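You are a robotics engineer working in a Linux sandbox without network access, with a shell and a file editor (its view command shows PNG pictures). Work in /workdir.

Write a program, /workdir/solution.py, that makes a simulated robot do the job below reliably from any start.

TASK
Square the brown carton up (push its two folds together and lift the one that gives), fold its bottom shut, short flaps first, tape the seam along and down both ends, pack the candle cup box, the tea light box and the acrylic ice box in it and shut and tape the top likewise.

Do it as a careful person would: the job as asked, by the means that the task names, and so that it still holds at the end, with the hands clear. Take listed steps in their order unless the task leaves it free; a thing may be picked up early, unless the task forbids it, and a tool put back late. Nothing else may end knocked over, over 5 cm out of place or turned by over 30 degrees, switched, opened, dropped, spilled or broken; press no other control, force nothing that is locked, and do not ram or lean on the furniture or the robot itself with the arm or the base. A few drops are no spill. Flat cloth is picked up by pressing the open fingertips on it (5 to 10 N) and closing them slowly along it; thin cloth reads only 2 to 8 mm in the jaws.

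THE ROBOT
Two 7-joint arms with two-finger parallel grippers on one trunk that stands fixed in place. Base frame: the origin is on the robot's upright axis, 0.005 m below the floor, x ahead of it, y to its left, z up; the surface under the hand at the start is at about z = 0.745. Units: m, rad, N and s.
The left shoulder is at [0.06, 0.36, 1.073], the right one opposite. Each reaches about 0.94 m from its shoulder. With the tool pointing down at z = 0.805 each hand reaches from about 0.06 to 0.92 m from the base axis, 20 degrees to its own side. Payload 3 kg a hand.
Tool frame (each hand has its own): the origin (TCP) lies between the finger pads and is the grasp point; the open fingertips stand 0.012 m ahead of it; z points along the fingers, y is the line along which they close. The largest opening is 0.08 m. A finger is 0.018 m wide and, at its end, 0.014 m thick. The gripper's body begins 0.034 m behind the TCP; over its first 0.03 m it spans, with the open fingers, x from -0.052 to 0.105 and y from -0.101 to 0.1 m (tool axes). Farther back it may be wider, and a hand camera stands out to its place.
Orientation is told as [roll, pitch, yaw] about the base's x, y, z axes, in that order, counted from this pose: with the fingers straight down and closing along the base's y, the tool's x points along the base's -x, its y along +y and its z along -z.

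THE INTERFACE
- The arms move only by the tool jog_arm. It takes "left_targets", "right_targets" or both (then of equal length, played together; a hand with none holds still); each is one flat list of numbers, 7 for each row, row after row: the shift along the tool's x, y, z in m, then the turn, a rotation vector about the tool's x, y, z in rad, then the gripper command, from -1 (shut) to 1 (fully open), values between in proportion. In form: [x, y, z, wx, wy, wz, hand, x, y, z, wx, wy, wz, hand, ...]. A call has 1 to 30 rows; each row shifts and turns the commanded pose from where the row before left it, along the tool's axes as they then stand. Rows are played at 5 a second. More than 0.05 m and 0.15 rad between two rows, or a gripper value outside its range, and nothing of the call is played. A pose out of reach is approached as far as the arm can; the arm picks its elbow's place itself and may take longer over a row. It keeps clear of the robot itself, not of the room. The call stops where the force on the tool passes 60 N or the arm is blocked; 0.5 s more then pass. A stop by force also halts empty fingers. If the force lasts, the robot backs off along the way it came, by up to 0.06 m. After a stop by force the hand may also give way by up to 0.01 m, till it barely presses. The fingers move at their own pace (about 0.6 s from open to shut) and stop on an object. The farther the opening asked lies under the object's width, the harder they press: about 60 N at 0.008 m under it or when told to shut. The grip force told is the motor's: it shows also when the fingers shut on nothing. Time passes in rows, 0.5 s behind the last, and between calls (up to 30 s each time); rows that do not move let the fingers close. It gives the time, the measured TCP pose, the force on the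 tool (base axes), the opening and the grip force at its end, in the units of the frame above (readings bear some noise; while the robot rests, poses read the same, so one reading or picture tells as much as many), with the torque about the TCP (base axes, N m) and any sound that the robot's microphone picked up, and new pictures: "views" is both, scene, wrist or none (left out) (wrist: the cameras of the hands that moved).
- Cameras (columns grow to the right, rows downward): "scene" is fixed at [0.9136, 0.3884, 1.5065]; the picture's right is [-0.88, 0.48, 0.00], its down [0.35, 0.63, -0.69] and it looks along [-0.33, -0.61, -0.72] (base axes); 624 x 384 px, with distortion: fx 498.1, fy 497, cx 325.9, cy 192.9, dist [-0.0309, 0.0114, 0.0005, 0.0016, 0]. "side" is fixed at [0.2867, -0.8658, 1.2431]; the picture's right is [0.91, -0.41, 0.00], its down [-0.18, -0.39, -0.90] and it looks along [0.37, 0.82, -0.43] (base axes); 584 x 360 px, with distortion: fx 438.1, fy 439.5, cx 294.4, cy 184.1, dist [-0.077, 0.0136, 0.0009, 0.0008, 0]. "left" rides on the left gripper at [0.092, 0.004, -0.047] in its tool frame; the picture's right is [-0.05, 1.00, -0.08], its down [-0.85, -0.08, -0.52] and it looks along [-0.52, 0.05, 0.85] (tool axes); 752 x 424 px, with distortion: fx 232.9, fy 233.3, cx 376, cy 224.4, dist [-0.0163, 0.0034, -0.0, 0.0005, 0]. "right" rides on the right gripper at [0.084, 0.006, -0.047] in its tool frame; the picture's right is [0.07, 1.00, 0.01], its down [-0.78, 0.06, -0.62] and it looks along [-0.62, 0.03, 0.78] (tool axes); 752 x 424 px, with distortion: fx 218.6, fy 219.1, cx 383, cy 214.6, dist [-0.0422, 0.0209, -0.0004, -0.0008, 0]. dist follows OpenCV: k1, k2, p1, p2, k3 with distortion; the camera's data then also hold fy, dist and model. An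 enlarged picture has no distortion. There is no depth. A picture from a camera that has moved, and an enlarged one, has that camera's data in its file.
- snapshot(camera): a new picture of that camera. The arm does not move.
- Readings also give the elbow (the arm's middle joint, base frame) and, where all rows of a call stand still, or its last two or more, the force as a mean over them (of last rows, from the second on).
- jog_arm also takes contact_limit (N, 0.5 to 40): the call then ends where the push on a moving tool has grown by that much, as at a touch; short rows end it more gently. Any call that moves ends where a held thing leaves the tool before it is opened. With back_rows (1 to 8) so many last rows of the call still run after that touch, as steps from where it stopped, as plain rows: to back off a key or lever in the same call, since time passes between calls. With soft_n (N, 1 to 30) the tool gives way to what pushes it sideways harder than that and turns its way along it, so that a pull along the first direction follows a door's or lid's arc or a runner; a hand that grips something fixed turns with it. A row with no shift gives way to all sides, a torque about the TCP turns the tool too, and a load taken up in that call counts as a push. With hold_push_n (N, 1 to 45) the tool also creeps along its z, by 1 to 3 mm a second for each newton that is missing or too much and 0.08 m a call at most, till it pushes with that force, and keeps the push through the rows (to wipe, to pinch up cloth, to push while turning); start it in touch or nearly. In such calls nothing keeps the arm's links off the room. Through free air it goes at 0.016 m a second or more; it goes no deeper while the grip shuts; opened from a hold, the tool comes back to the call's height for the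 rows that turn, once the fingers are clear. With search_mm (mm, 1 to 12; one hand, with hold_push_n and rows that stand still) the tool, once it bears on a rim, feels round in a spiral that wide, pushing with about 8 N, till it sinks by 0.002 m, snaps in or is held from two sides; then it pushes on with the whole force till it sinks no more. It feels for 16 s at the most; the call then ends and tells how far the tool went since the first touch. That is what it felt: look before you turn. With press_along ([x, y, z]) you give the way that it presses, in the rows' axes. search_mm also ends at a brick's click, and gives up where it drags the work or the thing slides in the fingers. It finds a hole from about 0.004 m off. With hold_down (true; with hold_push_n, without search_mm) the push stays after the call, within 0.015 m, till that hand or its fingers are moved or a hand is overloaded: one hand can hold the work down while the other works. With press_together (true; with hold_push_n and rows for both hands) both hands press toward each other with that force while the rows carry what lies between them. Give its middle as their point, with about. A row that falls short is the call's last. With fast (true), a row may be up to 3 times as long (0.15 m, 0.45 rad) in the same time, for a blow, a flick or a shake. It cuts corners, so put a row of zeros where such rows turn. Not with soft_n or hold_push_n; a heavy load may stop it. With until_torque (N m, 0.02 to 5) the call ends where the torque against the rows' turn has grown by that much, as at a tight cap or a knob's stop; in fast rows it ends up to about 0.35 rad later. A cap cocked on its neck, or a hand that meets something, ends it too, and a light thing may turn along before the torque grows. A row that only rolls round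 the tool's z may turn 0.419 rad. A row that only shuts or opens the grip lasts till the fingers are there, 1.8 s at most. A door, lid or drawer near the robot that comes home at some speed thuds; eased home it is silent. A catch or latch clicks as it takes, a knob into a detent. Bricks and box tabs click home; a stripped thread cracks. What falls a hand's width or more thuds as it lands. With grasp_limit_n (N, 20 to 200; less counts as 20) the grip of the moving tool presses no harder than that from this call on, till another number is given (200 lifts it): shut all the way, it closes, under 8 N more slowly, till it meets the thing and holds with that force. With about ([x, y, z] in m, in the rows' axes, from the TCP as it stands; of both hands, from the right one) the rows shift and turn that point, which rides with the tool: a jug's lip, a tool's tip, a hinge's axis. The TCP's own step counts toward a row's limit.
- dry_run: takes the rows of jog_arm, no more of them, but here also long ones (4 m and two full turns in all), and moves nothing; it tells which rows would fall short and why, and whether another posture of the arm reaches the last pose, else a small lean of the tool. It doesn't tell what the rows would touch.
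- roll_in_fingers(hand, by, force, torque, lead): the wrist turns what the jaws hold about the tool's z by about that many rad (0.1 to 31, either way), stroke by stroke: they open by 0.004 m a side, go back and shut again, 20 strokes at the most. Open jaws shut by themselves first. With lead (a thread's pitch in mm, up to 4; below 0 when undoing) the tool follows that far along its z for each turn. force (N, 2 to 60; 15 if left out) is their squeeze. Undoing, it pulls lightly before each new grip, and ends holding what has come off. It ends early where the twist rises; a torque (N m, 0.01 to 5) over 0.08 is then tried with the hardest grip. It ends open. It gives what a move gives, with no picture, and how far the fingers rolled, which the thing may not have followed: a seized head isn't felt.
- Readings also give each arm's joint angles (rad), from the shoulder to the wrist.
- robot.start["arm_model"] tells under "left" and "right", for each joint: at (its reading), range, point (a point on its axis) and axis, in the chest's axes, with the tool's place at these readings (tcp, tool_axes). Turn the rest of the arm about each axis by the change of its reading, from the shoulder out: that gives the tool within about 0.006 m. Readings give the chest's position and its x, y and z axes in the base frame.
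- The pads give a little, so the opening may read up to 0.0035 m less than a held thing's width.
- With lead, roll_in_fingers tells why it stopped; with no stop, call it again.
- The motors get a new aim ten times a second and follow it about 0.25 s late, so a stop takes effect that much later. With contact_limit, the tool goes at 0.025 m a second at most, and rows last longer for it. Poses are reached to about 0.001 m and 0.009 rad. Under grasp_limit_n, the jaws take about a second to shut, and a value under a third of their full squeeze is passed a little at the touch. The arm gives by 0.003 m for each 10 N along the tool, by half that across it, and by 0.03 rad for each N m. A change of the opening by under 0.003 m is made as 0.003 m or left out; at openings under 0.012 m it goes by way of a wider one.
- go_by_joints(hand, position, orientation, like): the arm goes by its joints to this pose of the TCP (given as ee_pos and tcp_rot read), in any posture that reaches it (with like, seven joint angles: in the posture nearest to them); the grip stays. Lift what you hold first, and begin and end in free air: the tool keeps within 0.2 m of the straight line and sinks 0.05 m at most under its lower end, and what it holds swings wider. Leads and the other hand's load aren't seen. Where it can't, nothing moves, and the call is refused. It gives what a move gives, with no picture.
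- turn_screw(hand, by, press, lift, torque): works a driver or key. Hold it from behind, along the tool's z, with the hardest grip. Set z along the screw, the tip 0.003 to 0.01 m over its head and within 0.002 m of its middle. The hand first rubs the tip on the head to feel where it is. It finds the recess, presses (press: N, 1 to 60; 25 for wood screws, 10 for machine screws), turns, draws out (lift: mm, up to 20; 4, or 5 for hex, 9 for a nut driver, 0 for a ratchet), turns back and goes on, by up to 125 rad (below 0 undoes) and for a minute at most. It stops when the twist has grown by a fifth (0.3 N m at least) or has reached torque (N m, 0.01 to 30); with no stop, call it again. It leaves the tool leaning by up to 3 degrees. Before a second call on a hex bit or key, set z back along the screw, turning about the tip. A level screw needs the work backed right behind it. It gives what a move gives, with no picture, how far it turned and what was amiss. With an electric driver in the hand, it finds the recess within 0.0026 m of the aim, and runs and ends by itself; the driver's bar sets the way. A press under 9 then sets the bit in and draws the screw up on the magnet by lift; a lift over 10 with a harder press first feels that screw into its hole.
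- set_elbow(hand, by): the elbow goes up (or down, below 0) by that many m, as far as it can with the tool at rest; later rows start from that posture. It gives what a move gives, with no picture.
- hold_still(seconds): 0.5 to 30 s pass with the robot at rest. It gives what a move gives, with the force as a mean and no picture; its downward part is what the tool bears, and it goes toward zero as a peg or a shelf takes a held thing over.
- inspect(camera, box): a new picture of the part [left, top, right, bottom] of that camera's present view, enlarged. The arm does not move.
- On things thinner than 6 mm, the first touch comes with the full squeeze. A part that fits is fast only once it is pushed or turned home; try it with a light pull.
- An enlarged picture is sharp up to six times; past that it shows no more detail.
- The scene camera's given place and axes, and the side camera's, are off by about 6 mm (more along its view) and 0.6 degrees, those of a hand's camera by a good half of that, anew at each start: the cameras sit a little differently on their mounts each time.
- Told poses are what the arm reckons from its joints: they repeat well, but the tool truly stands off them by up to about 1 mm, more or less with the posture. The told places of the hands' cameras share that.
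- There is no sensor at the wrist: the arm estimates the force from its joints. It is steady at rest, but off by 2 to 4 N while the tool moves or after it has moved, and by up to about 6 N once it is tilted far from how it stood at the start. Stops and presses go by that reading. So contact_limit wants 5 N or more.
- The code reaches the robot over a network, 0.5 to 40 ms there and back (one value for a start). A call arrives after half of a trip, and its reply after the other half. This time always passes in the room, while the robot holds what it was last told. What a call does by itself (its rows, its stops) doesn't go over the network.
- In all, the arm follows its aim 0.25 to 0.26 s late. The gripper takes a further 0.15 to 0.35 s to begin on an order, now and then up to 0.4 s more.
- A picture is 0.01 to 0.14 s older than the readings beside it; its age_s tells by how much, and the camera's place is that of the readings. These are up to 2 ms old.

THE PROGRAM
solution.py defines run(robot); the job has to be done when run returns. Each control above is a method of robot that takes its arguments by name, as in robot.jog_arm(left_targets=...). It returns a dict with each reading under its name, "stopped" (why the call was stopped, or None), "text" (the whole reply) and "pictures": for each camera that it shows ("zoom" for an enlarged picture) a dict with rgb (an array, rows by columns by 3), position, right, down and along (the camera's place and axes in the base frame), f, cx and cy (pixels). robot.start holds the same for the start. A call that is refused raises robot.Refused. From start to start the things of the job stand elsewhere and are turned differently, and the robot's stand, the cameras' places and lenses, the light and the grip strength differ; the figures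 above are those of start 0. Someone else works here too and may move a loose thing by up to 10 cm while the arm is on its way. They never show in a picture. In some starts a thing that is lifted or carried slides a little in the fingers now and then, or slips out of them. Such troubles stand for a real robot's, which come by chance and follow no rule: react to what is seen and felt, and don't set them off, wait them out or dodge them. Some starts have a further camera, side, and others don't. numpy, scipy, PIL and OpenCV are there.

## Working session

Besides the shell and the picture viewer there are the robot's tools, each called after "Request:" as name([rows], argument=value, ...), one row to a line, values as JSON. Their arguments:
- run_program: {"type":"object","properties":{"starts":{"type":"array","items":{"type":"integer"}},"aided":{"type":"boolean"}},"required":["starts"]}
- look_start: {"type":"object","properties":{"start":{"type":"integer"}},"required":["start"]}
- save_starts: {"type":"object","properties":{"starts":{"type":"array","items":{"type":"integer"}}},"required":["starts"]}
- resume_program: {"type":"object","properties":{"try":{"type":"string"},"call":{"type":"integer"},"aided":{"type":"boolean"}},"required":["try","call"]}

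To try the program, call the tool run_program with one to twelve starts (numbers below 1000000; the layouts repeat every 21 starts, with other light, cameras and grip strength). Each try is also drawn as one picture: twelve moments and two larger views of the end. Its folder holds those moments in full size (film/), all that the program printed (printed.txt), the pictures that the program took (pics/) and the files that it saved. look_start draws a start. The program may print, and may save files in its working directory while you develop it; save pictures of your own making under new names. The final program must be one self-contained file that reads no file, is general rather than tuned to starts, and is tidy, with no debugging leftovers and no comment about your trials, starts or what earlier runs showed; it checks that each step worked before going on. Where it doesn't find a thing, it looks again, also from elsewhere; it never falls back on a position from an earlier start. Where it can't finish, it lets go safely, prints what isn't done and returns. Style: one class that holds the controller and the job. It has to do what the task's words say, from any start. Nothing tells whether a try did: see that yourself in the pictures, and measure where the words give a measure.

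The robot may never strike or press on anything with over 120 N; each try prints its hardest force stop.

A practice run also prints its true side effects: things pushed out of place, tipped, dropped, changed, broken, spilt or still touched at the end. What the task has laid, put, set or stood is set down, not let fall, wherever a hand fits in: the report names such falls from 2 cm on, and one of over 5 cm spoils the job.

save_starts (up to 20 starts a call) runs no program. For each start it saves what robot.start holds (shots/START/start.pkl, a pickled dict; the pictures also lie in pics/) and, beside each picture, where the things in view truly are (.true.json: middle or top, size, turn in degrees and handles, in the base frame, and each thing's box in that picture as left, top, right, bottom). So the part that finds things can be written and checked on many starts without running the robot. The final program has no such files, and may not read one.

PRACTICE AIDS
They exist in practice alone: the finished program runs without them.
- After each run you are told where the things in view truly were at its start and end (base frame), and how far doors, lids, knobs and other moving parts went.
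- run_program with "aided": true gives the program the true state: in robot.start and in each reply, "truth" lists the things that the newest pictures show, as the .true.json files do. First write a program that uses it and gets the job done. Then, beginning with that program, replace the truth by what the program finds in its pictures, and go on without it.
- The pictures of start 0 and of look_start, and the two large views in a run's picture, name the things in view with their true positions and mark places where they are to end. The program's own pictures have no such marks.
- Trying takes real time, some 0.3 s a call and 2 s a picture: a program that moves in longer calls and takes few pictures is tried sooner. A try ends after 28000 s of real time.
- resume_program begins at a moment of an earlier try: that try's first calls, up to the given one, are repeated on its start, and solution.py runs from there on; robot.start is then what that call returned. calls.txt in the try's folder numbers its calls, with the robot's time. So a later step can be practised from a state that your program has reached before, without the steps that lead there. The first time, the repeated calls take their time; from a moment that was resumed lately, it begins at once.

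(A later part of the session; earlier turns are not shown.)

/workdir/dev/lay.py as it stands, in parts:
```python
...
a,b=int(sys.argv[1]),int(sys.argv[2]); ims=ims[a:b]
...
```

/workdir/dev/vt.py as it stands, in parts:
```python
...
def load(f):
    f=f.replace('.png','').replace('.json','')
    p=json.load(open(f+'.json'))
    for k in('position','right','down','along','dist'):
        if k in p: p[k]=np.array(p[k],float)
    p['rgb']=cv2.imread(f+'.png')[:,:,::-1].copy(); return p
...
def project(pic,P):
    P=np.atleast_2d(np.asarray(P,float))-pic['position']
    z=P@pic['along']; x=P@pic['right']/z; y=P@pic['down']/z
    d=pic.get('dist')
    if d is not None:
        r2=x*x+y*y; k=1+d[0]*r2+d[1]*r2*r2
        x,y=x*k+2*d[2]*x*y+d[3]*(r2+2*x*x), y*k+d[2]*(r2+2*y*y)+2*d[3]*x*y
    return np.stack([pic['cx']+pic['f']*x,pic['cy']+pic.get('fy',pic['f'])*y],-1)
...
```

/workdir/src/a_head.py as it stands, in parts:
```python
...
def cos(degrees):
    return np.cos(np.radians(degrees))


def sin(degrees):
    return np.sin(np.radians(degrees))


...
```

```bash
cd /workdir && cat dev/e4.py dev/e5.py dev/e6.py dev/e7.py dev/e19.py
```

```text
A_,B_=0.19,0.135
def run(robot):
    b=Bot(robot)
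    tip=np.array([-0.009,0,0.0095]); r=np.radians
    c,ex,ey=carton_frame(b)
    def edge(l): return 0.0155*np.sin(r(l))+0.0025*np.cos(r(l))+0.0004
    RL=lean(-ex,r(10)); RR=lean(ex,r(20))
    pl=c-ex*0.105+UP*edge(10); pr=c+ex*0.24+UP*0.0082
    b.move(left=(tcp_for(RL,pl+UP*0.03,tip),RL,0.0),right=(tcp_for(RR,pr+UP*0.03,tip),RR,0.0))
    b.move(left=(tcp_for(RL,pl,tip),),right=(tcp_for(RR,pr,tip),),step=0.015)
    A=c-ex*0.095+UP*0.0035; H=c+ex*0.095+UP*0.0035
    def go(th,pre,ll,lr,hl=None,step=0.008):
        hl=hl or edge(ll)
        t=r(th); RL=lean(-ex,r(ll)); RR=lean(ex,r(lr))
        w=ex*np.cos(t)+UP*np.sin(t)
        pl=A+UP*(hl-0.0035)+ex*(pre/2+((hl-0.0035)/np.tan(t)-0.0035/np.sin(t) if th>50 else 0))
        C=H+w*B_; u=unit(C-A)
        pr=C-u*pre/2
        l=(tcp_for(RL,pl,tip),RL,0.0)
        b.move(left=l,right=(tcp_for(RR,pr,tip),RR,0.0),step=step,turn=0.05)
        b.move(left=l,n=3)
        FL,FR=b.F('left'),b.F('right')
        angles(b,tag='%d L %.1f %.1f R %.1f %.1f'%(th,FL@ex,FL[2],FR@ex,FR[2]))
        return b.truth['brown carton left wall']['now']
    go(2,0,10,20); go(2,0.018,10,20,step=0.003); go(6,0.018,10,20,step=0.003)
    if go(15,0.012,10,20)<5: return
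    go(30,0.007,10,20); go(45,0.005,12,25); go(60,0.004,25,35); go(72,0.004,35,45,0.022); go(82,0.004,45,50,0.04); go(90,0.004,52,55,0.055)
    b.snap('side')
    for th in(80,70,60,50,40,30):
        go(th,0.0,52 if th>60 else 25,55 if th>60 else 30,0.055 if th>60 else None)
    b.move(left=(b.cmd['left'][0]-ex*0.03+UP*0.03,),right=(b.cmd['right'][0]+ex*0.05+UP*0.03,)); angles(b)
A_,B_=0.19,0.135
def run(robot):
    b=Bot(robot)
    tip=np.array([-0.009,0,0.0095]); r=np.radians
    angles(b)
    c,ex,ey=carton_frame(b); c[2]=0.745
    def edge(l): return 0.0155*np.sin(r(l))+0.0025*np.cos(r(l))+0.0004
    A=c-ex*0.095+UP*0.0035; H=c+ex*0.095+UP*0.0035
    def go(th,rad,ll,lr,step=0.008):
        t=r(th); RR=lean(ex,r(lr))
        w=ex*np.cos(t)+UP*np.sin(t)
        l=None
        if ll:
            hl=edge(ll); RL=lean(-ex,r(ll))
            pl=A+UP*(hl-0.0035)+ex*((hl-0.0035)/np.tan(t)-0.0035/np.sin(t))
            l=(tcp_for(RL,pl,tip),RL,0.0)
        pr=H+w*(B_-rad)+UP*0.003-ex*0.002
        b.move(left=l,right=(tcp_for(RR,pr,tip),RR,0.0),step=step,turn=0.05)
        b.move(right=(None,),n=3)
        FL,FR=b.F('left'),b.F('right')
        angles(b,tag='%d L %.1f %.1f R %.1f %.1f'%(th,FL@ex,FL[2],FR@ex,FR[2]))
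    go(60,0,25,30); go(72,0,31,30); go(83,0.001,31,30)
    b.move(left=(b.cmd['left'][0]-ex*0.03+UP*0.02,)); angles(b); b.move(left=(b.cmd['left'][0]-ex*0.1+UP*0.2,lean(-ex,0)))
    for th in(92,104,116,128,140,150): go(th,0.001,0,25)
    b.take(robot.hold_still(seconds=2))
    for th in(140,128,116,104,92): go(th,-0.012,0,25)
    b.move(right=(b.cmd['right'][0]+UP*0.04,),step=0.01); angles(b)
def run(robot):
    b=Bot(robot)
    b.move(left=([0.45,0.3,1.05],DOWN,1.0),right=(b.cmd['right'][0]+UP*0.1,Rz(r_(66))@DOWN,1.0))
    mid,C,th,fl=true_pose(b,'scene side'); S,T,N=C.T
    w=S*np.cos(th)+N*np.sin(th)
    hinge=mid+w*B_/2-T*0.0503
    be=r_(45); z=T*np.cos(be)-N*np.sin(be); R=frame(z,x=S); p=hinge-z*0.056
    b.move(right=(p-z*0.06+UP*0.05,R,1.0)); b.move(right=(p-T*0.04-UP*0.012,)); b.move(right=(p-UP*0.012,),step=0.02); b.move(right=(p,),step=0.02)
    b.move(right=(None,None,-1.0),n=2); b.show('pinched'); true_pose(b,'scene side')
    R2=Rax(S,r_(-60))@R
    b.move(right=(np.array([p[0],p[1],0.745+0.25]),R2),step=0.02); b.show('up'); true_pose(b,'scene side')
    b.move(right=(np.array([p[0],p[1],0.745+0.225]),Rax(S,r_(-50))@R),step=0.01); b.show('down'); true_pose(b,'scene side')
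    b.move(right=(None,None,-0.3),n=2); b.move(right=(b.cmd['right'][0]+UP*0.06,),step=0.02); true_pose(b,'scene side')
def run(robot):
    b=Bot(robot)
    b.move(right=(b.cmd['right'][0]+UP*0.03+[0,-0.08,0],))
    mid,C,th0,fl=true_pose(b,'scene side')
    S0=unit([C[0,0],C[1,0],0])
    def hands(mid,S,th,lam,up=0.0,g=None):
        N=np.cross(S,-UP); w=S*np.cos(th)+N*np.sin(th); m=S*np.sin(th)-N*np.cos(th); out={}
        for h,sg in(('left',-1),('right',1)):
            d=UP*np.cos(lam)+sg*m*np.sin(lam)
            out[h]=(mid+sg*S*A_/2+sg*m*0.00175+UP*(0.046+up)+d*0.05,frame(-d,x=-w),g)
        return out
    lam=r_(10)
    b.move(**hands(mid,S0,th0,lam,0.06,0.0)); b.move(**hands(mid,S0,th0,lam),step=0.02)
    b.move(**hands(mid,S0,th0,lam,0,-1.0),n=2); b.show('pinched'); true_pose(b,'scene side')
    lam=r_(25); b.move(**hands(mid,S0,th0,lam,0.05),step=0.02)
    mid=np.array([0.5,-0.1,mid[2]]); S=unit([0,-1,0]); b.move(**hands(mid,S,th0,lam,0.05),step=0.02)
    last=np.degrees(th0)
    def to(t):
        nonlocal last
        n=int(abs(t-last)/5)+1; P=[hands(mid,S,r_(a),lam,0.05,-1.0) for a in np.linspace(last,t,n+1)[1:]]; P+=P[-1:]*3; last=t
        o=b.play({h:[p[h] for p in P] for h in('left','right')})
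        print(t,'L',b.F('left'),np.array(o['left_moment']),'R',b.F('right'),np.array(o['right_moment']),o['left_finger_gap'],o['right_finger_gap']); true_pose(b,'scene side')
        return not(o['stopped'] or b.short)
    for t in(40,90,115,135,155,168):
        if not to(t): return
    to(90); lam=r_(12)
    b.move(**hands(mid,S,r_(90),lam,0.002),step=0.01); b.move(**hands(mid,S,r_(90),lam,0.002,0.0),n=2); true_pose(b,'scene side')
    b.move(**hands(mid,S,r_(90),r_(20),0.08,0.0)); true_pose(b,'scene side')
def run(robot):
    b=Bot(robot)
    mid,C,th0,fl=true_pose(b,'scene side')
    S=unit([C[0,0],C[1,0],0]); S*=np.sign(S[0]); N=np.cross(UP,S); z0=mid[2]-0.119
    def both(h,al,sq):
        c=np.r_[mid[:2],z0+h]
        return {k:touch_pose(c+o*(0.071-sq),o,Rax(N,r_(al))@lean(o,r_(77+26*al/180)),1.0) for k,o in(('left',N),('right',-N))}
    def st(t):
        b.move(left=(None,),n=3); print(t,b.F('left'),b.F('right'),end=''); return true_pose(b,'scene side')
    P=both(0.11,0,-0.03)
    b.move(left=(P['left'][0]+UP*0.17+N*0.05,Rz(r_(-60))@DOWN),right=(P['right'][0]+UP*0.17-N*0.05,Rz(r_(60))@DOWN))
    b.move(**{h:(v[0]+UP*0.12,v[1],v[2]) for h,v in P.items()}); b.move(**P); b.show()
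    sq=0.005
    b.move(**both(0.11,0,sq),step=0.008); st('sq')
    b.move(**both(0.17,0,sq),step=0.015); m=st('lift')[0]
    if m[2]<mid[2]+0.01: return
    for a0 in(0,60,120):
        Ps=[both(0.17,a,sq) for a in np.linspace(a0,a0+60,11)[1:]]
        b.play({h:[p[h] for p in Ps] for h in('left','right')}); m=st(a0+60)[0]; b.show()
        if b.short: return
    b.move(**both(0.08,180,sq),step=0.015); st('low')
    b.move(**both(0.062,180,sq),step=0.005,contact_limit=8); st('down')
    b.move(**both(0.062,180,-0.03),step=0.012); b.move(**both(0.28,180,-0.06)); st('free')
```

```bash
cd /workdir && wc dev/lib.py && grep -n "^def \|^class \|^    def " dev/lib.py && cat mont.py dev/lay.py
```

```text
 175  677 9490 dev/lib.py
5:def unit(v):
7:def Rz(a): return Rot.from_euler('z',a).as_matrix()
8:def Rax(ax,a): return Rot.from_rotvec(unit(ax)*a).as_matrix()
9:def frame(z,x=None,y=None):
16:def to_rpy(R): return Rot.from_matrix(R@DOWN.T).as_euler('xyz')
17:def from_rpy(r): return Rot.from_euler('xyz',r).as_matrix()@DOWN
18:class Bot:
19:    def __init__(s,robot):
25:    def take(s,o):
32:    def pose(s,h): return np.array(s.last[h+'_ee_pos']),from_rpy(s.last[h+'_tcp_rot'])
33:    def sync(s,h): s.cmd[h]=s.pose(h)
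34:    def F(s,h): return np.array(s.last[h+'_ft_force'])
35:    def show(s,tag=''):
40:    def play(s,paths,**kw):
67:    def move(s,left=None,right=None,step=0.04,turn=0.14,n=None,**kw):
81:    def snap(s,c): return s.take(s.r.snapshot(camera=c))['pictures'][c]
82:def project(pic,P):
90:def zoom_at(b,cam,P,rad):
92:def cam_in_tool(b,h):
99:def look_pose(b,h,pos,along,down):
103:def zoom(b,cam,P,rad):
109:def angles(b,cam='scene',tag=''):
116:def carton_frame(b):
120:def lean(out,t,cam_out=True):
124:def tcp_for(R,world,local): return np.array(world)-R@np.array(local)
126:def gun_R(d,toward,phi):
131:def pick_gun(b,g,yaw):
140:def model(th,fl):
151:def true_pose(b,cams='scene side left right'):
164:def push_pose(mid,out,half,hz,ang,r,lam,g=0.3,side=0.0):
172:def touch_pose(point,normal,R,g):
import sys,cv2,numpy as np,os
# usage: mont.py cols width files...
cols=int(sys.argv[1]); W=int(sys.argv[2]); fs=sys.argv[3:]
ims=[cv2.imread(f) for f in fs]
ims=[cv2.resize(i,(W,int(i.shape[0]*W/i.shape[1])),interpolation=cv2.INTER_AREA if i.shape[1]>W else cv2.INTER_CUBIC) for i in ims]
for i,f in zip(ims,fs): cv2.putText(i,os.path.basename(f)[:-4],(4,14),0,0.5,(0,0,255),1,cv2.LINE_AA)
rows=[]
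for k in range(0,len(ims),cols):
    r=ims[k:k+cols]; H=max(i.shape[0] for i in r)
    r=[np.pad(i,((0,H-i.shape[0]),(0,0),(0,0))) for i in r]
    r=np.hstack(r); rows.append(np.pad(r,((0,0),(0,W*cols-r.shape[1]),(0,0))))
cv2.imwrite('/workdir/tmp/a.png',np.vstack(rows))
import sys,json,glob; sys.path.insert(0,'dev')
from vt import *
res=0.0042; ru=(-0.85,0.6); rv=(0.15,1.3)
def px(P): return tuple(int(round(a)) for a in((-P[1]-(-0.6))/res,(rv[1]-P[0])/res))
ims=[]
for k in range(21):
    T={}
    for f in glob.glob('shots/%d/pics/*.true.json'%k):
        for t in json.load(open(f))['things']: T[t['name']]=t
    z=T['candle cup box']['foot_top_z'][0]
    p=load('shots/%d/pics/000_scene'%k)
    im=ortho(p,[0,0,z],np.array([0,-1,0.]),np.array([1,0,0.]),(-0.6,0.85),rv,res)[:,:,::-1].copy()
    for n,t in T.items():
        if 'size' in t and 'centre' in t and 'flap' not in n and 'wall' not in n:
            a=np.radians(t['yaw']); u=np.array([np.cos(a),np.sin(a)]); v=np.array([-u[1],u[0]]); c=np.array(t['centre'][:2]); L,W=t['size'][:2]
            if n=='brown carton': c=c+u*0.0675; L,W=0.325,0.236; cv2.line(im,px(c),px(c-v*0.118),(0,0,255),2)
            cv2.polylines(im,[np.array([px(c+u*L/2*i+v*W/2*j) for i,j in((1,1),(1,-1),(-1,-1),(-1,1))])],True,(255,255,0),1)
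    for s in(0.36,-0.36): cv2.circle(im,px((0.06,s)),int(0.8/res),(0,255,0),1)
    cv2.drawMarker(im,px((0.55,0)),(255,0,255),0,8)
    cv2.putText(im,str(k),(4,16),0,0.6,(0,0,255),2); ims.append(im)
a,b=int(sys.argv[1]),int(sys.argv[2]); ims=ims[a:b]
while len(ims)%4: ims.append(ims[0]*0)
cv2.imwrite('tmp/a.png',np.vstack([np.hstack(ims[i:i+4]) for i in range(0,len(ims),4)]))
```

View /workdir/start0/pics/000_scene.png

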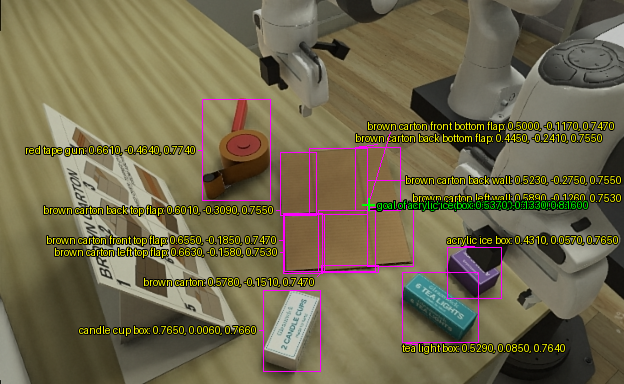

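```bash
cd /workdir && cat > dev/sv.py <<'E'
import sys,pickle,cv2,numpy as np
d=pickle.load(open('data/s%s.pkl'%sys.argv[1],'rb'))
ims=[v['rgb'][::-1,::-1,::-1] for v in d['views']]
cv2.imwrite('tmp/a.png',np.vstack([np.hstack(ims[i:i+2]) for i in range(0,len(ims),2)]))
for k,t in d['truth'].items():
    if 'flap' not in k and 'wall' not in k: print(k,{a:b for a,b in t.items() if a in('centre','yaw','size','foot_top_z')})
print(list(d['start']['pictures']))
E
python3 dev/sv.py 8; cp tmp/a.png tmp/b.png; python3 dev/lay.py 0 21
```

```text
brown carton {'centre': [0.636, -0.215, 0.737], 'size': [0.19, 0.101, 0.004], 'yaw': -44.0, 'foot_top_z': [0.735, 0.738]}
candle cup box {'centre': [0.482, -0.029, 0.756], 'size': [0.115, 0.052, 0.042], 'yaw': -85.0, 'foot_top_z': [0.735, 0.777]}
brown carton inside {'size': [0.178, 0.123], 'yaw': -44.0}
tea light box {'centre': [0.668, 0.028, 0.754], 'size': [0.12, 0.042, 0.038], 'yaw': 157.0, 'foot_top_z': [0.735, 0.773]}
acrylic ice box {'centre': [0.658, 0.187, 0.755], 'size': [0.075, 0.05, 0.04], 'yaw': -68.0, 'foot_top_z': [0.735, 0.775]}
leaflet {'centre': [0.952, 0.088, 0.867], 'size': [0.42, 0.193, 0.265], 'yaw': -39.0, 'foot_top_z': [0.735, 1.0]}
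['scene', 'right', 'left', 'side']
```

View /workdir/tmp/a.png

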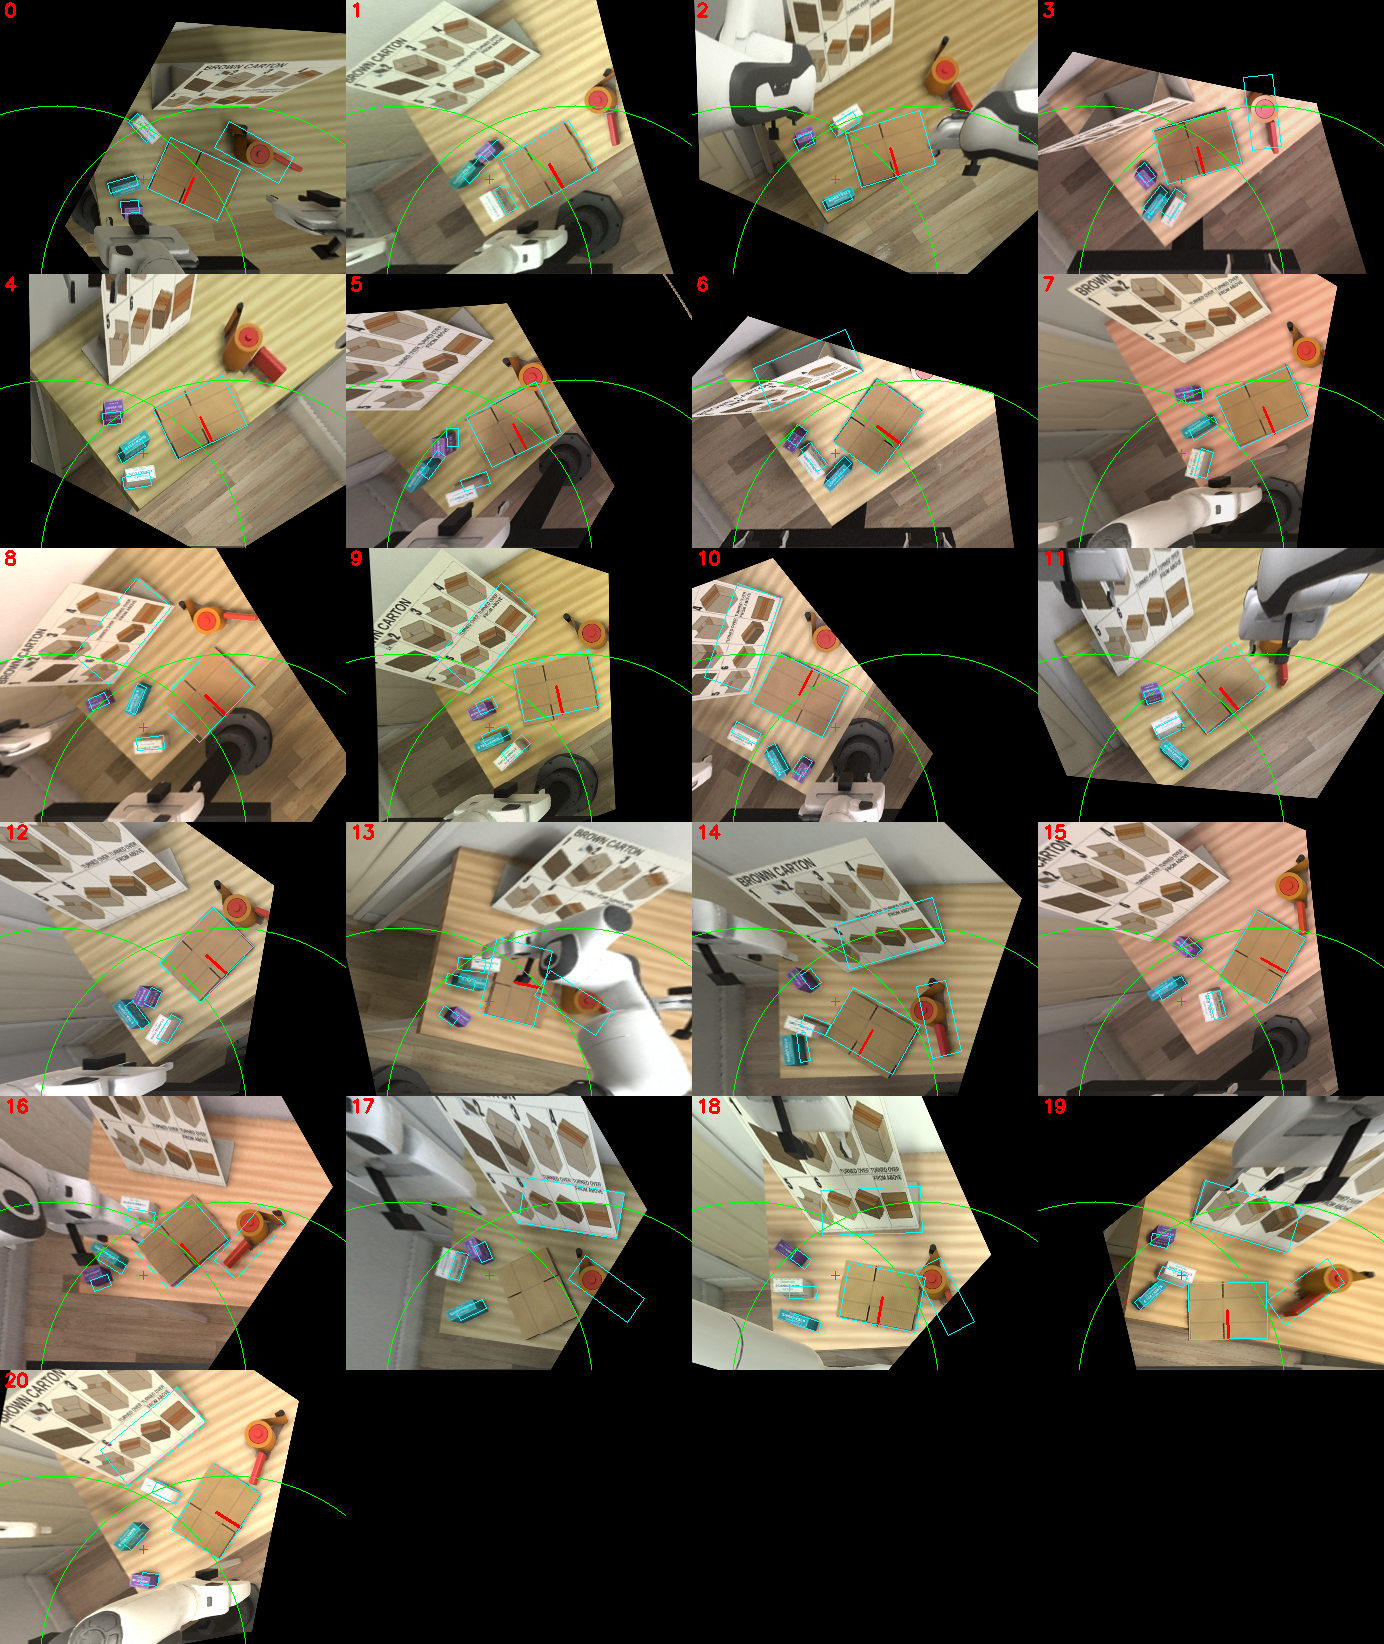

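View /workdir/tmp/b.png

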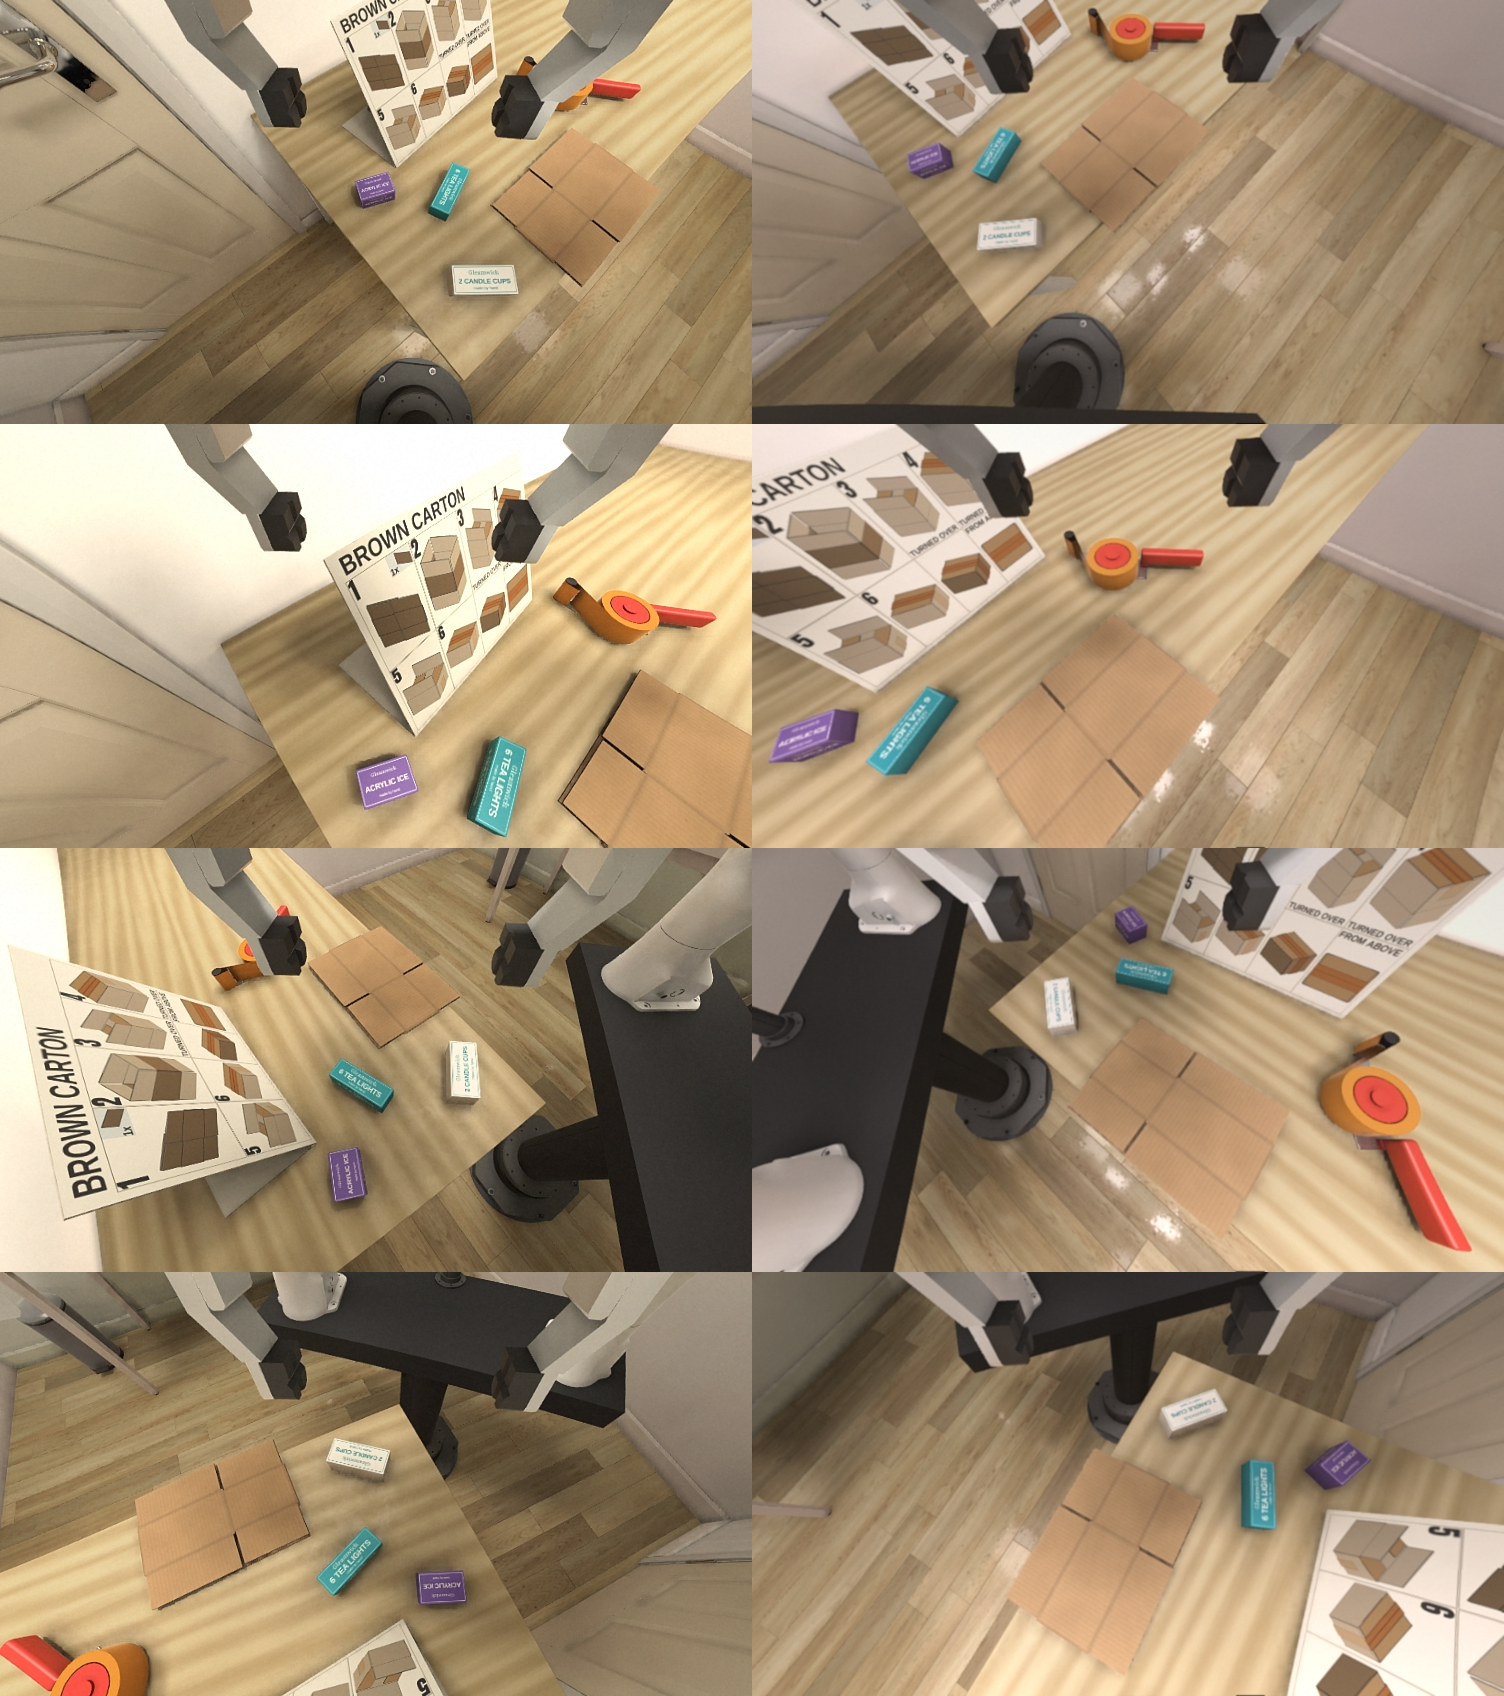

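```bash
cd /workdir && cat > dev/v1.py <<'E'
import sys,pickle,cv2,numpy as np,time
sys.path.insert(0,'dev')
from vt import project
CELL=0.003
xs=np.arange(0.15,1.25,CELL); ys=np.arange(-0.8,0.6,CELL)
G=np.stack(np.meshgrid(xs,ys,indexing='ij'),-1)
def emap(views,z):
    P=np.dstack([G,np.full(G.shape[:2],z)]).reshape(-1,3); tot=0; n=0; cols=[]
    for v in views:
        d=P-v['position']; dep=d@v['along']; uv=project(v,P).reshape(G.shape).astype(np.float32)
        ok=((dep/np.linalg.norm(d,axis=1)>0.4).reshape(G.shape[:2])&(uv[...,0]>3)&(uv[...,0]<748)&(uv[...,1]>3)&(uv[...,1]<420))
        im=cv2.remap(v['lab'],uv,None,cv2.INTER_LINEAR,borderMode=cv2.BORDER_REPLICATE)
        g=cv2.Sobel(im,-1,0,1,scale=1/8)+1j*cv2.Sobel(im,-1,1,0,scale=1/8)
        e=(g*g).sum(-1); e=e/(abs(e)+2.5**2)
        tot=tot+e*ok; n=n+ok
    return tot/(n+1)
out=[]
for k in map(int,sys.argv[1:]):
    d=pickle.load(open('data/s%d.pkl'%k,'rb')); T=d['truth']['candle cup box']['foot_top_z'][0]
    for v in d['views']: v['lab']=cv2.GaussianBlur(cv2.cvtColor(v['rgb'].astype(np.float32)/255,cv2.COLOR_RGB2Lab)*np.float32([1,1.5,1.5]),(0,0),0.7)
    t=time.time(); zs=np.arange(0.72,0.78,0.004); c=[(abs(emap(d['views'],z))**4).sum() for z in zs]; print(k,T,zs[np.argmax(c)]-T,np.round(c),time.time()-t)
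    e=emap(d['views'],T+0.003)
    im=cv2.cvtColor(np.dstack([np.angle(e)%(2*np.pi)*90/np.pi,np.full(e.shape,160),np.clip(abs(e)*450,0,255)]).astype(np.uint8),cv2.COLOR_HSV2BGR)
    out.append(im[::-1,::-1])
cv2.imwrite('tmp/a.png',np.vstack([np.hstack(out[i:i+3]) for i in range(0,len(out),3)]))
E
python3 dev/v1.py 0 2 8 13 16 19
python3 - <<'E'
import pickle,numpy as np
for k in (0,5,13,16):
    d=pickle.load(open('/workdir/data/s%d.pkl'%k,'rb'))
    print(k,[(n[13:],t.get('now'),t.get('foot_top_z')) for n,t in d['truth'].items() if 'wall' in n], d['truth']['brown carton']['foot_top_z'])
print({n[13:]:t['size'] for n,t in d['truth'].items() if 'carton' in n})
E
```

```text
0 0.745 0.01100000000000001 [ 702.  744.  798.  879.  980. 1101. 1252. 1408. 1513. 1553. 1551. 1506. 1464. 1430. 1415. 1438.] 2.5045576095581055
2 0.74 0.03600000000000003 [ 705.  765.  838.  913.  990. 1056. 1102. 1119. 1110. 1094. 1082. 1086. 1106. 1129. 1147. 1144.] 2.5570878982543945
8 0.735 0.009000000000000008 [ 714.  784.  879. 1006. 1150. 1267. 1293. 1254. 1181. 1108. 1058. 1043. 1057. 1103. 1132. 1094.] 2.5969297885894775
13 0.741 0.01100000000000001 [ 577.  620.  674.  739.  820.  927. 1053. 1166. 1221. 1214. 1175. 1129. 1098. 1089. 1101. 1132.] 2.563354015350342
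16 0.737 -0.0010000000000000009 [1579. 1767. 1954. 2128. 2219. 2198. 2091. 1958. 1845. 1761. 1714. 1698. 1695. 1697. 1696. 1671.] 2.5729761123657227
19 0.733 0.0030000000000000027 [1105. 1258. 1396. 1492. 1505. 1479. 1445. 1404. 1384. 1370. 1384. 1407. 1403. 1355. 1271. 1189.] 2.7590067386627197
0 [('back wall', 178.0, None), ('right wall', 2.0, None), ('left wall', 2.0, None)] [0.745, 0.748]
5 [('back wall', 178.0, None), ('right wall', 2.0, None), ('left wall', 2.0, None)] [0.749, 0.753]
13 [('left wall', 2.0, None), ('back wall', 178.0, None)] [0.741, 0.744]
16 [('left wall', 2.0, None), ('back wall', 178.0, None)] [0.737, 0.74]Traceback (most recent call last):
  File "<stdin>", line 5, in <module>
KeyError: 'size'
```

View /workdir/tmp/a.png

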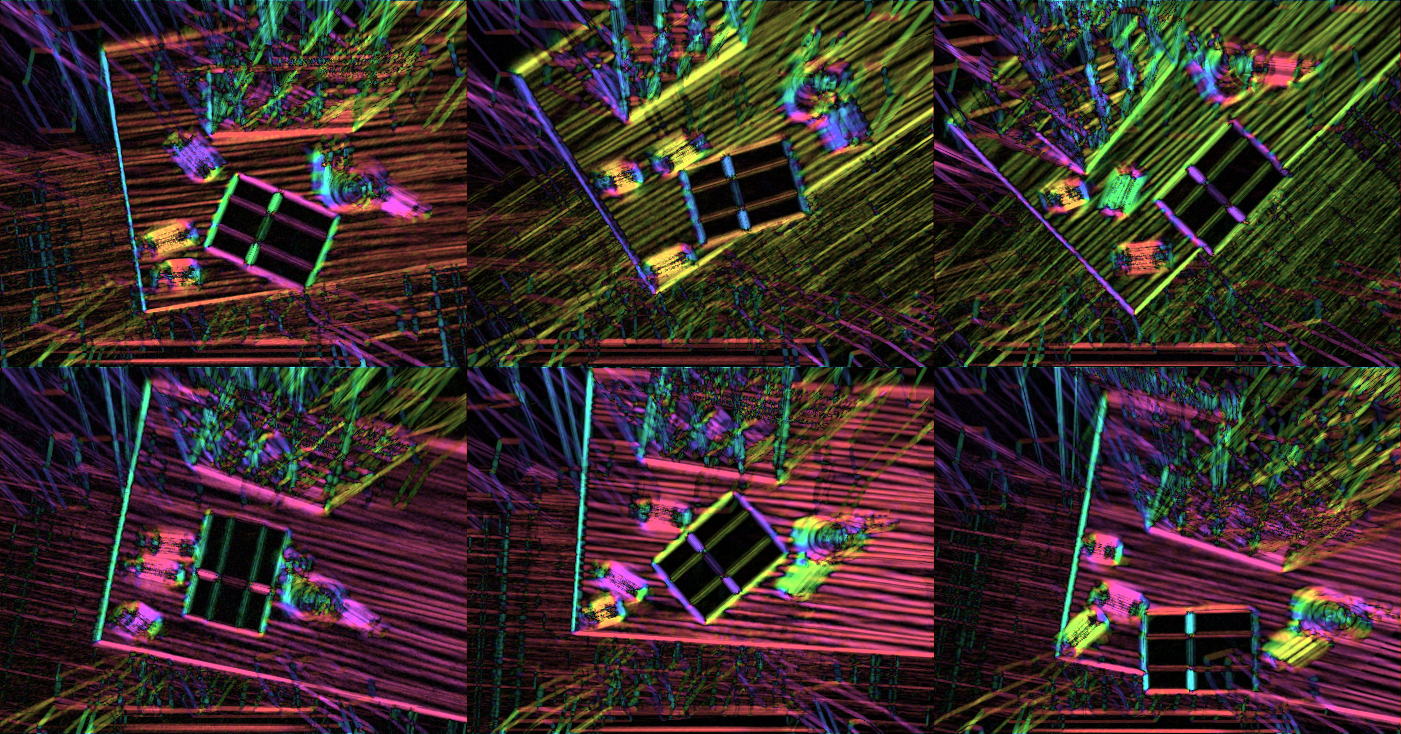

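```bash
cd /workdir && cat > dev/v2.py <<'E'
import sys,pickle,cv2,numpy as np
sys.path.insert(0,'dev')
from vt import project
np.set_printoptions(precision=0)
R={}
for k in range(21):
    d=pickle.load(open('data/s%d.pkl'%k,'rb')); t=d['truth']; T=t['candle cup box']['foot_top_z'][0]
    for v in d['views']:
        lab=cv2.cvtColor(v['rgb'].astype(np.float32)/255,cv2.COLOR_RGB2Lab)
        for n,off,r,key in(('candle cup box',(0,0,0.042),0.018,'candle'),('tea light box',(0,0,0.038),0.015,'tea'),('acrylic ice box',(0,0,0.04),0.018,'ice'),('brown carton',(0.13,0,0.008),0.03,'carton'),('red tape gun',(-0.09,-0.0205,0.044),0.005,'handle'),('red tape gun',(0.036+0.045,0.0075,0.055),0.003,'roll'),('leaflet',(0,-0.13,0),0.02,'table')):
            if n not in t: continue
            a=np.radians(t[n]['yaw']); c=np.array(t[n]['centre']); c=c+[off[0]*np.cos(a)-off[1]*np.sin(a),off[0]*np.sin(a)+off[1]*np.cos(a),0]; c[2]=T+off[2]
            P=c+np.c_[np.random.uniform(-r,r,(60,2)),np.zeros(60)]
            if (c-v['position'])@v['along']<0.1: continue
            uv=project(v,P).round().astype(int)
            if uv.min()<0 or uv[:,0].max()>751 or uv[:,1].max()>300: continue
            R.setdefault(key,[]).append(np.median(lab[uv[:,1],uv[:,0]],0))
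for n,v in R.items():
    v=np.array(v); c=np.hypot(v[:,1],v[:,2]); h=np.degrees(np.arctan2(v[:,2],v[:,1]))%360
    print(n,len(v),*[np.percentile(a,[1,10,50,90,99]) for a in(v[:,0],c,h,100*c/(v[:,0]+16))])
print({n[13:]:x.get('size') for n,x in t.items() if 'carton' in n}); print(t['brown carton back top flap'])
# box gaps
for k in range(21):
    t=pickle.load(open('data/s%d.pkl'%k,'rb'))['truth']; B={}
    for n in('candle cup box','tea light box','acrylic ice box'):
        x=t[n]; B[n]=cv2.boxPoints((tuple(np.array(x['centre'][:2])*1000),tuple(np.array(x['size'][:2])*1000),x['yaw']))
    print(k,[int(min(-cv2.pointPolygonTest(B[b],tuple(map(float,p)),True) for a,b in(pr,pr[::-1]) for p in B[a])) for pr in __import__('itertools').combinations(B,2)],[t[n]['size'][2] for n in B],end='; ')
E
python3 dev/v2.py
```

```text
tea 121 [49. 58. 67. 77. 86.] [18. 20. 23. 28. 31.] [183. 187. 208. 224. 239.] [21. 24. 29. 32. 35.]
ice 137 [28. 40. 49. 59. 69.] [22. 27. 34. 40. 47.] [303. 304. 310. 315. 321.] [34. 40. 51. 62. 70.]
carton 133 [47. 53. 64. 74. 84.] [21. 24. 28. 36. 43.] [56. 67. 76. 84. 89.] [30. 32. 37. 42. 49.]
handle 54 [38. 42. 51. 62. 74.] [22. 41. 55. 67. 70.] [15. 25. 34. 40. 65.] [ 24.  60.  85.  97. 106.]
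candle 125 [ 64.  77.  89.  99. 100.] [ 0.  1.  4. 10. 14.] [  7.  79. 160. 269. 341.] [ 0.  1.  4. 11. 15.]
roll 58 [38. 48. 56. 71. 79.] [22. 40. 50. 64. 68.] [37. 59. 69. 75. 77.] [25. 59. 69. 82. 93.]
table 98 [44. 60. 69. 81. 91.] [16. 19. 25. 35. 46.] [ 54.  64.  80.  95. 101.] [18. 23. 30. 40. 51.]
{'': [0.19, 0.101, 0.004], 'inside': [0.178, 0.123], 'left bottom flap': None, 'front bottom flap': None, 'back bottom flap': None, 'left top flap': None, 'left wall': None, 'right bottom flap': None, 'front top flap': None, 'back wall': None, 'back top flap': None}
{'name': 'brown carton back top flap', 'centre': [0.809, -0.274, 0.758], 'handles': [[0.823, -0.252, 0.758]], 'moves': 'turns', 'axis': [-0.84, 0.55, 0.0], 'pivot': [0.79, -0.303, 0.758], 'now': 0.0, 'shut_open': [90.0, 0.0]}
0 [146, 249, 47] [0.042, 0.038, 0.04]; 1 [91, 116, 31] [0.042, 0.038, 0.04]; 2 [229, 84, 235] [0.042, 0.038, 0.04]; 3 [17, 95, 42] [0.042, 0.038, 0.04]; 4 [56, 222, 101] [0.042, 0.038, 0.04]; 5 [110, 136, 36] [0.042, 0.038, 0.04]; 6 [29, 22, 174] [0.042, 0.038, 0.04]; 7 [47, 198, 80] [0.042, 0.038, 0.04]; 8 [101, 184, 77] [0.042, 0.038, 0.04]; 9 [31, 155, 83] [0.042, 0.038, 0.04]; 10 [46, 189, 19] [0.042, 0.038, 0.04]; 11 [29, 94, 183] [0.042, 0.038, 0.04]; 12 [57, 73, 30] [0.042, 0.038, 0.04]; 13 [26, 161, 92] [0.042, 0.038, 0.04]; 14 [17, 107, 181] [0.042, 0.038, 0.04]; 15 [93, 156, 91] [0.042, 0.038, 0.04]; 16 [162, 242, 32] [0.042, 0.038, 0.04]; 17 [110, 37, 155] [0.042, 0.038, 0.04]; 18 [63, 71, 190] [0.042, 0.038, 0.04]; 19 [23, 79, 153] [0.042, 0.038, 0.04]; 20 [129, 301, 100] [0.042, 0.038, 0.04]; 
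```

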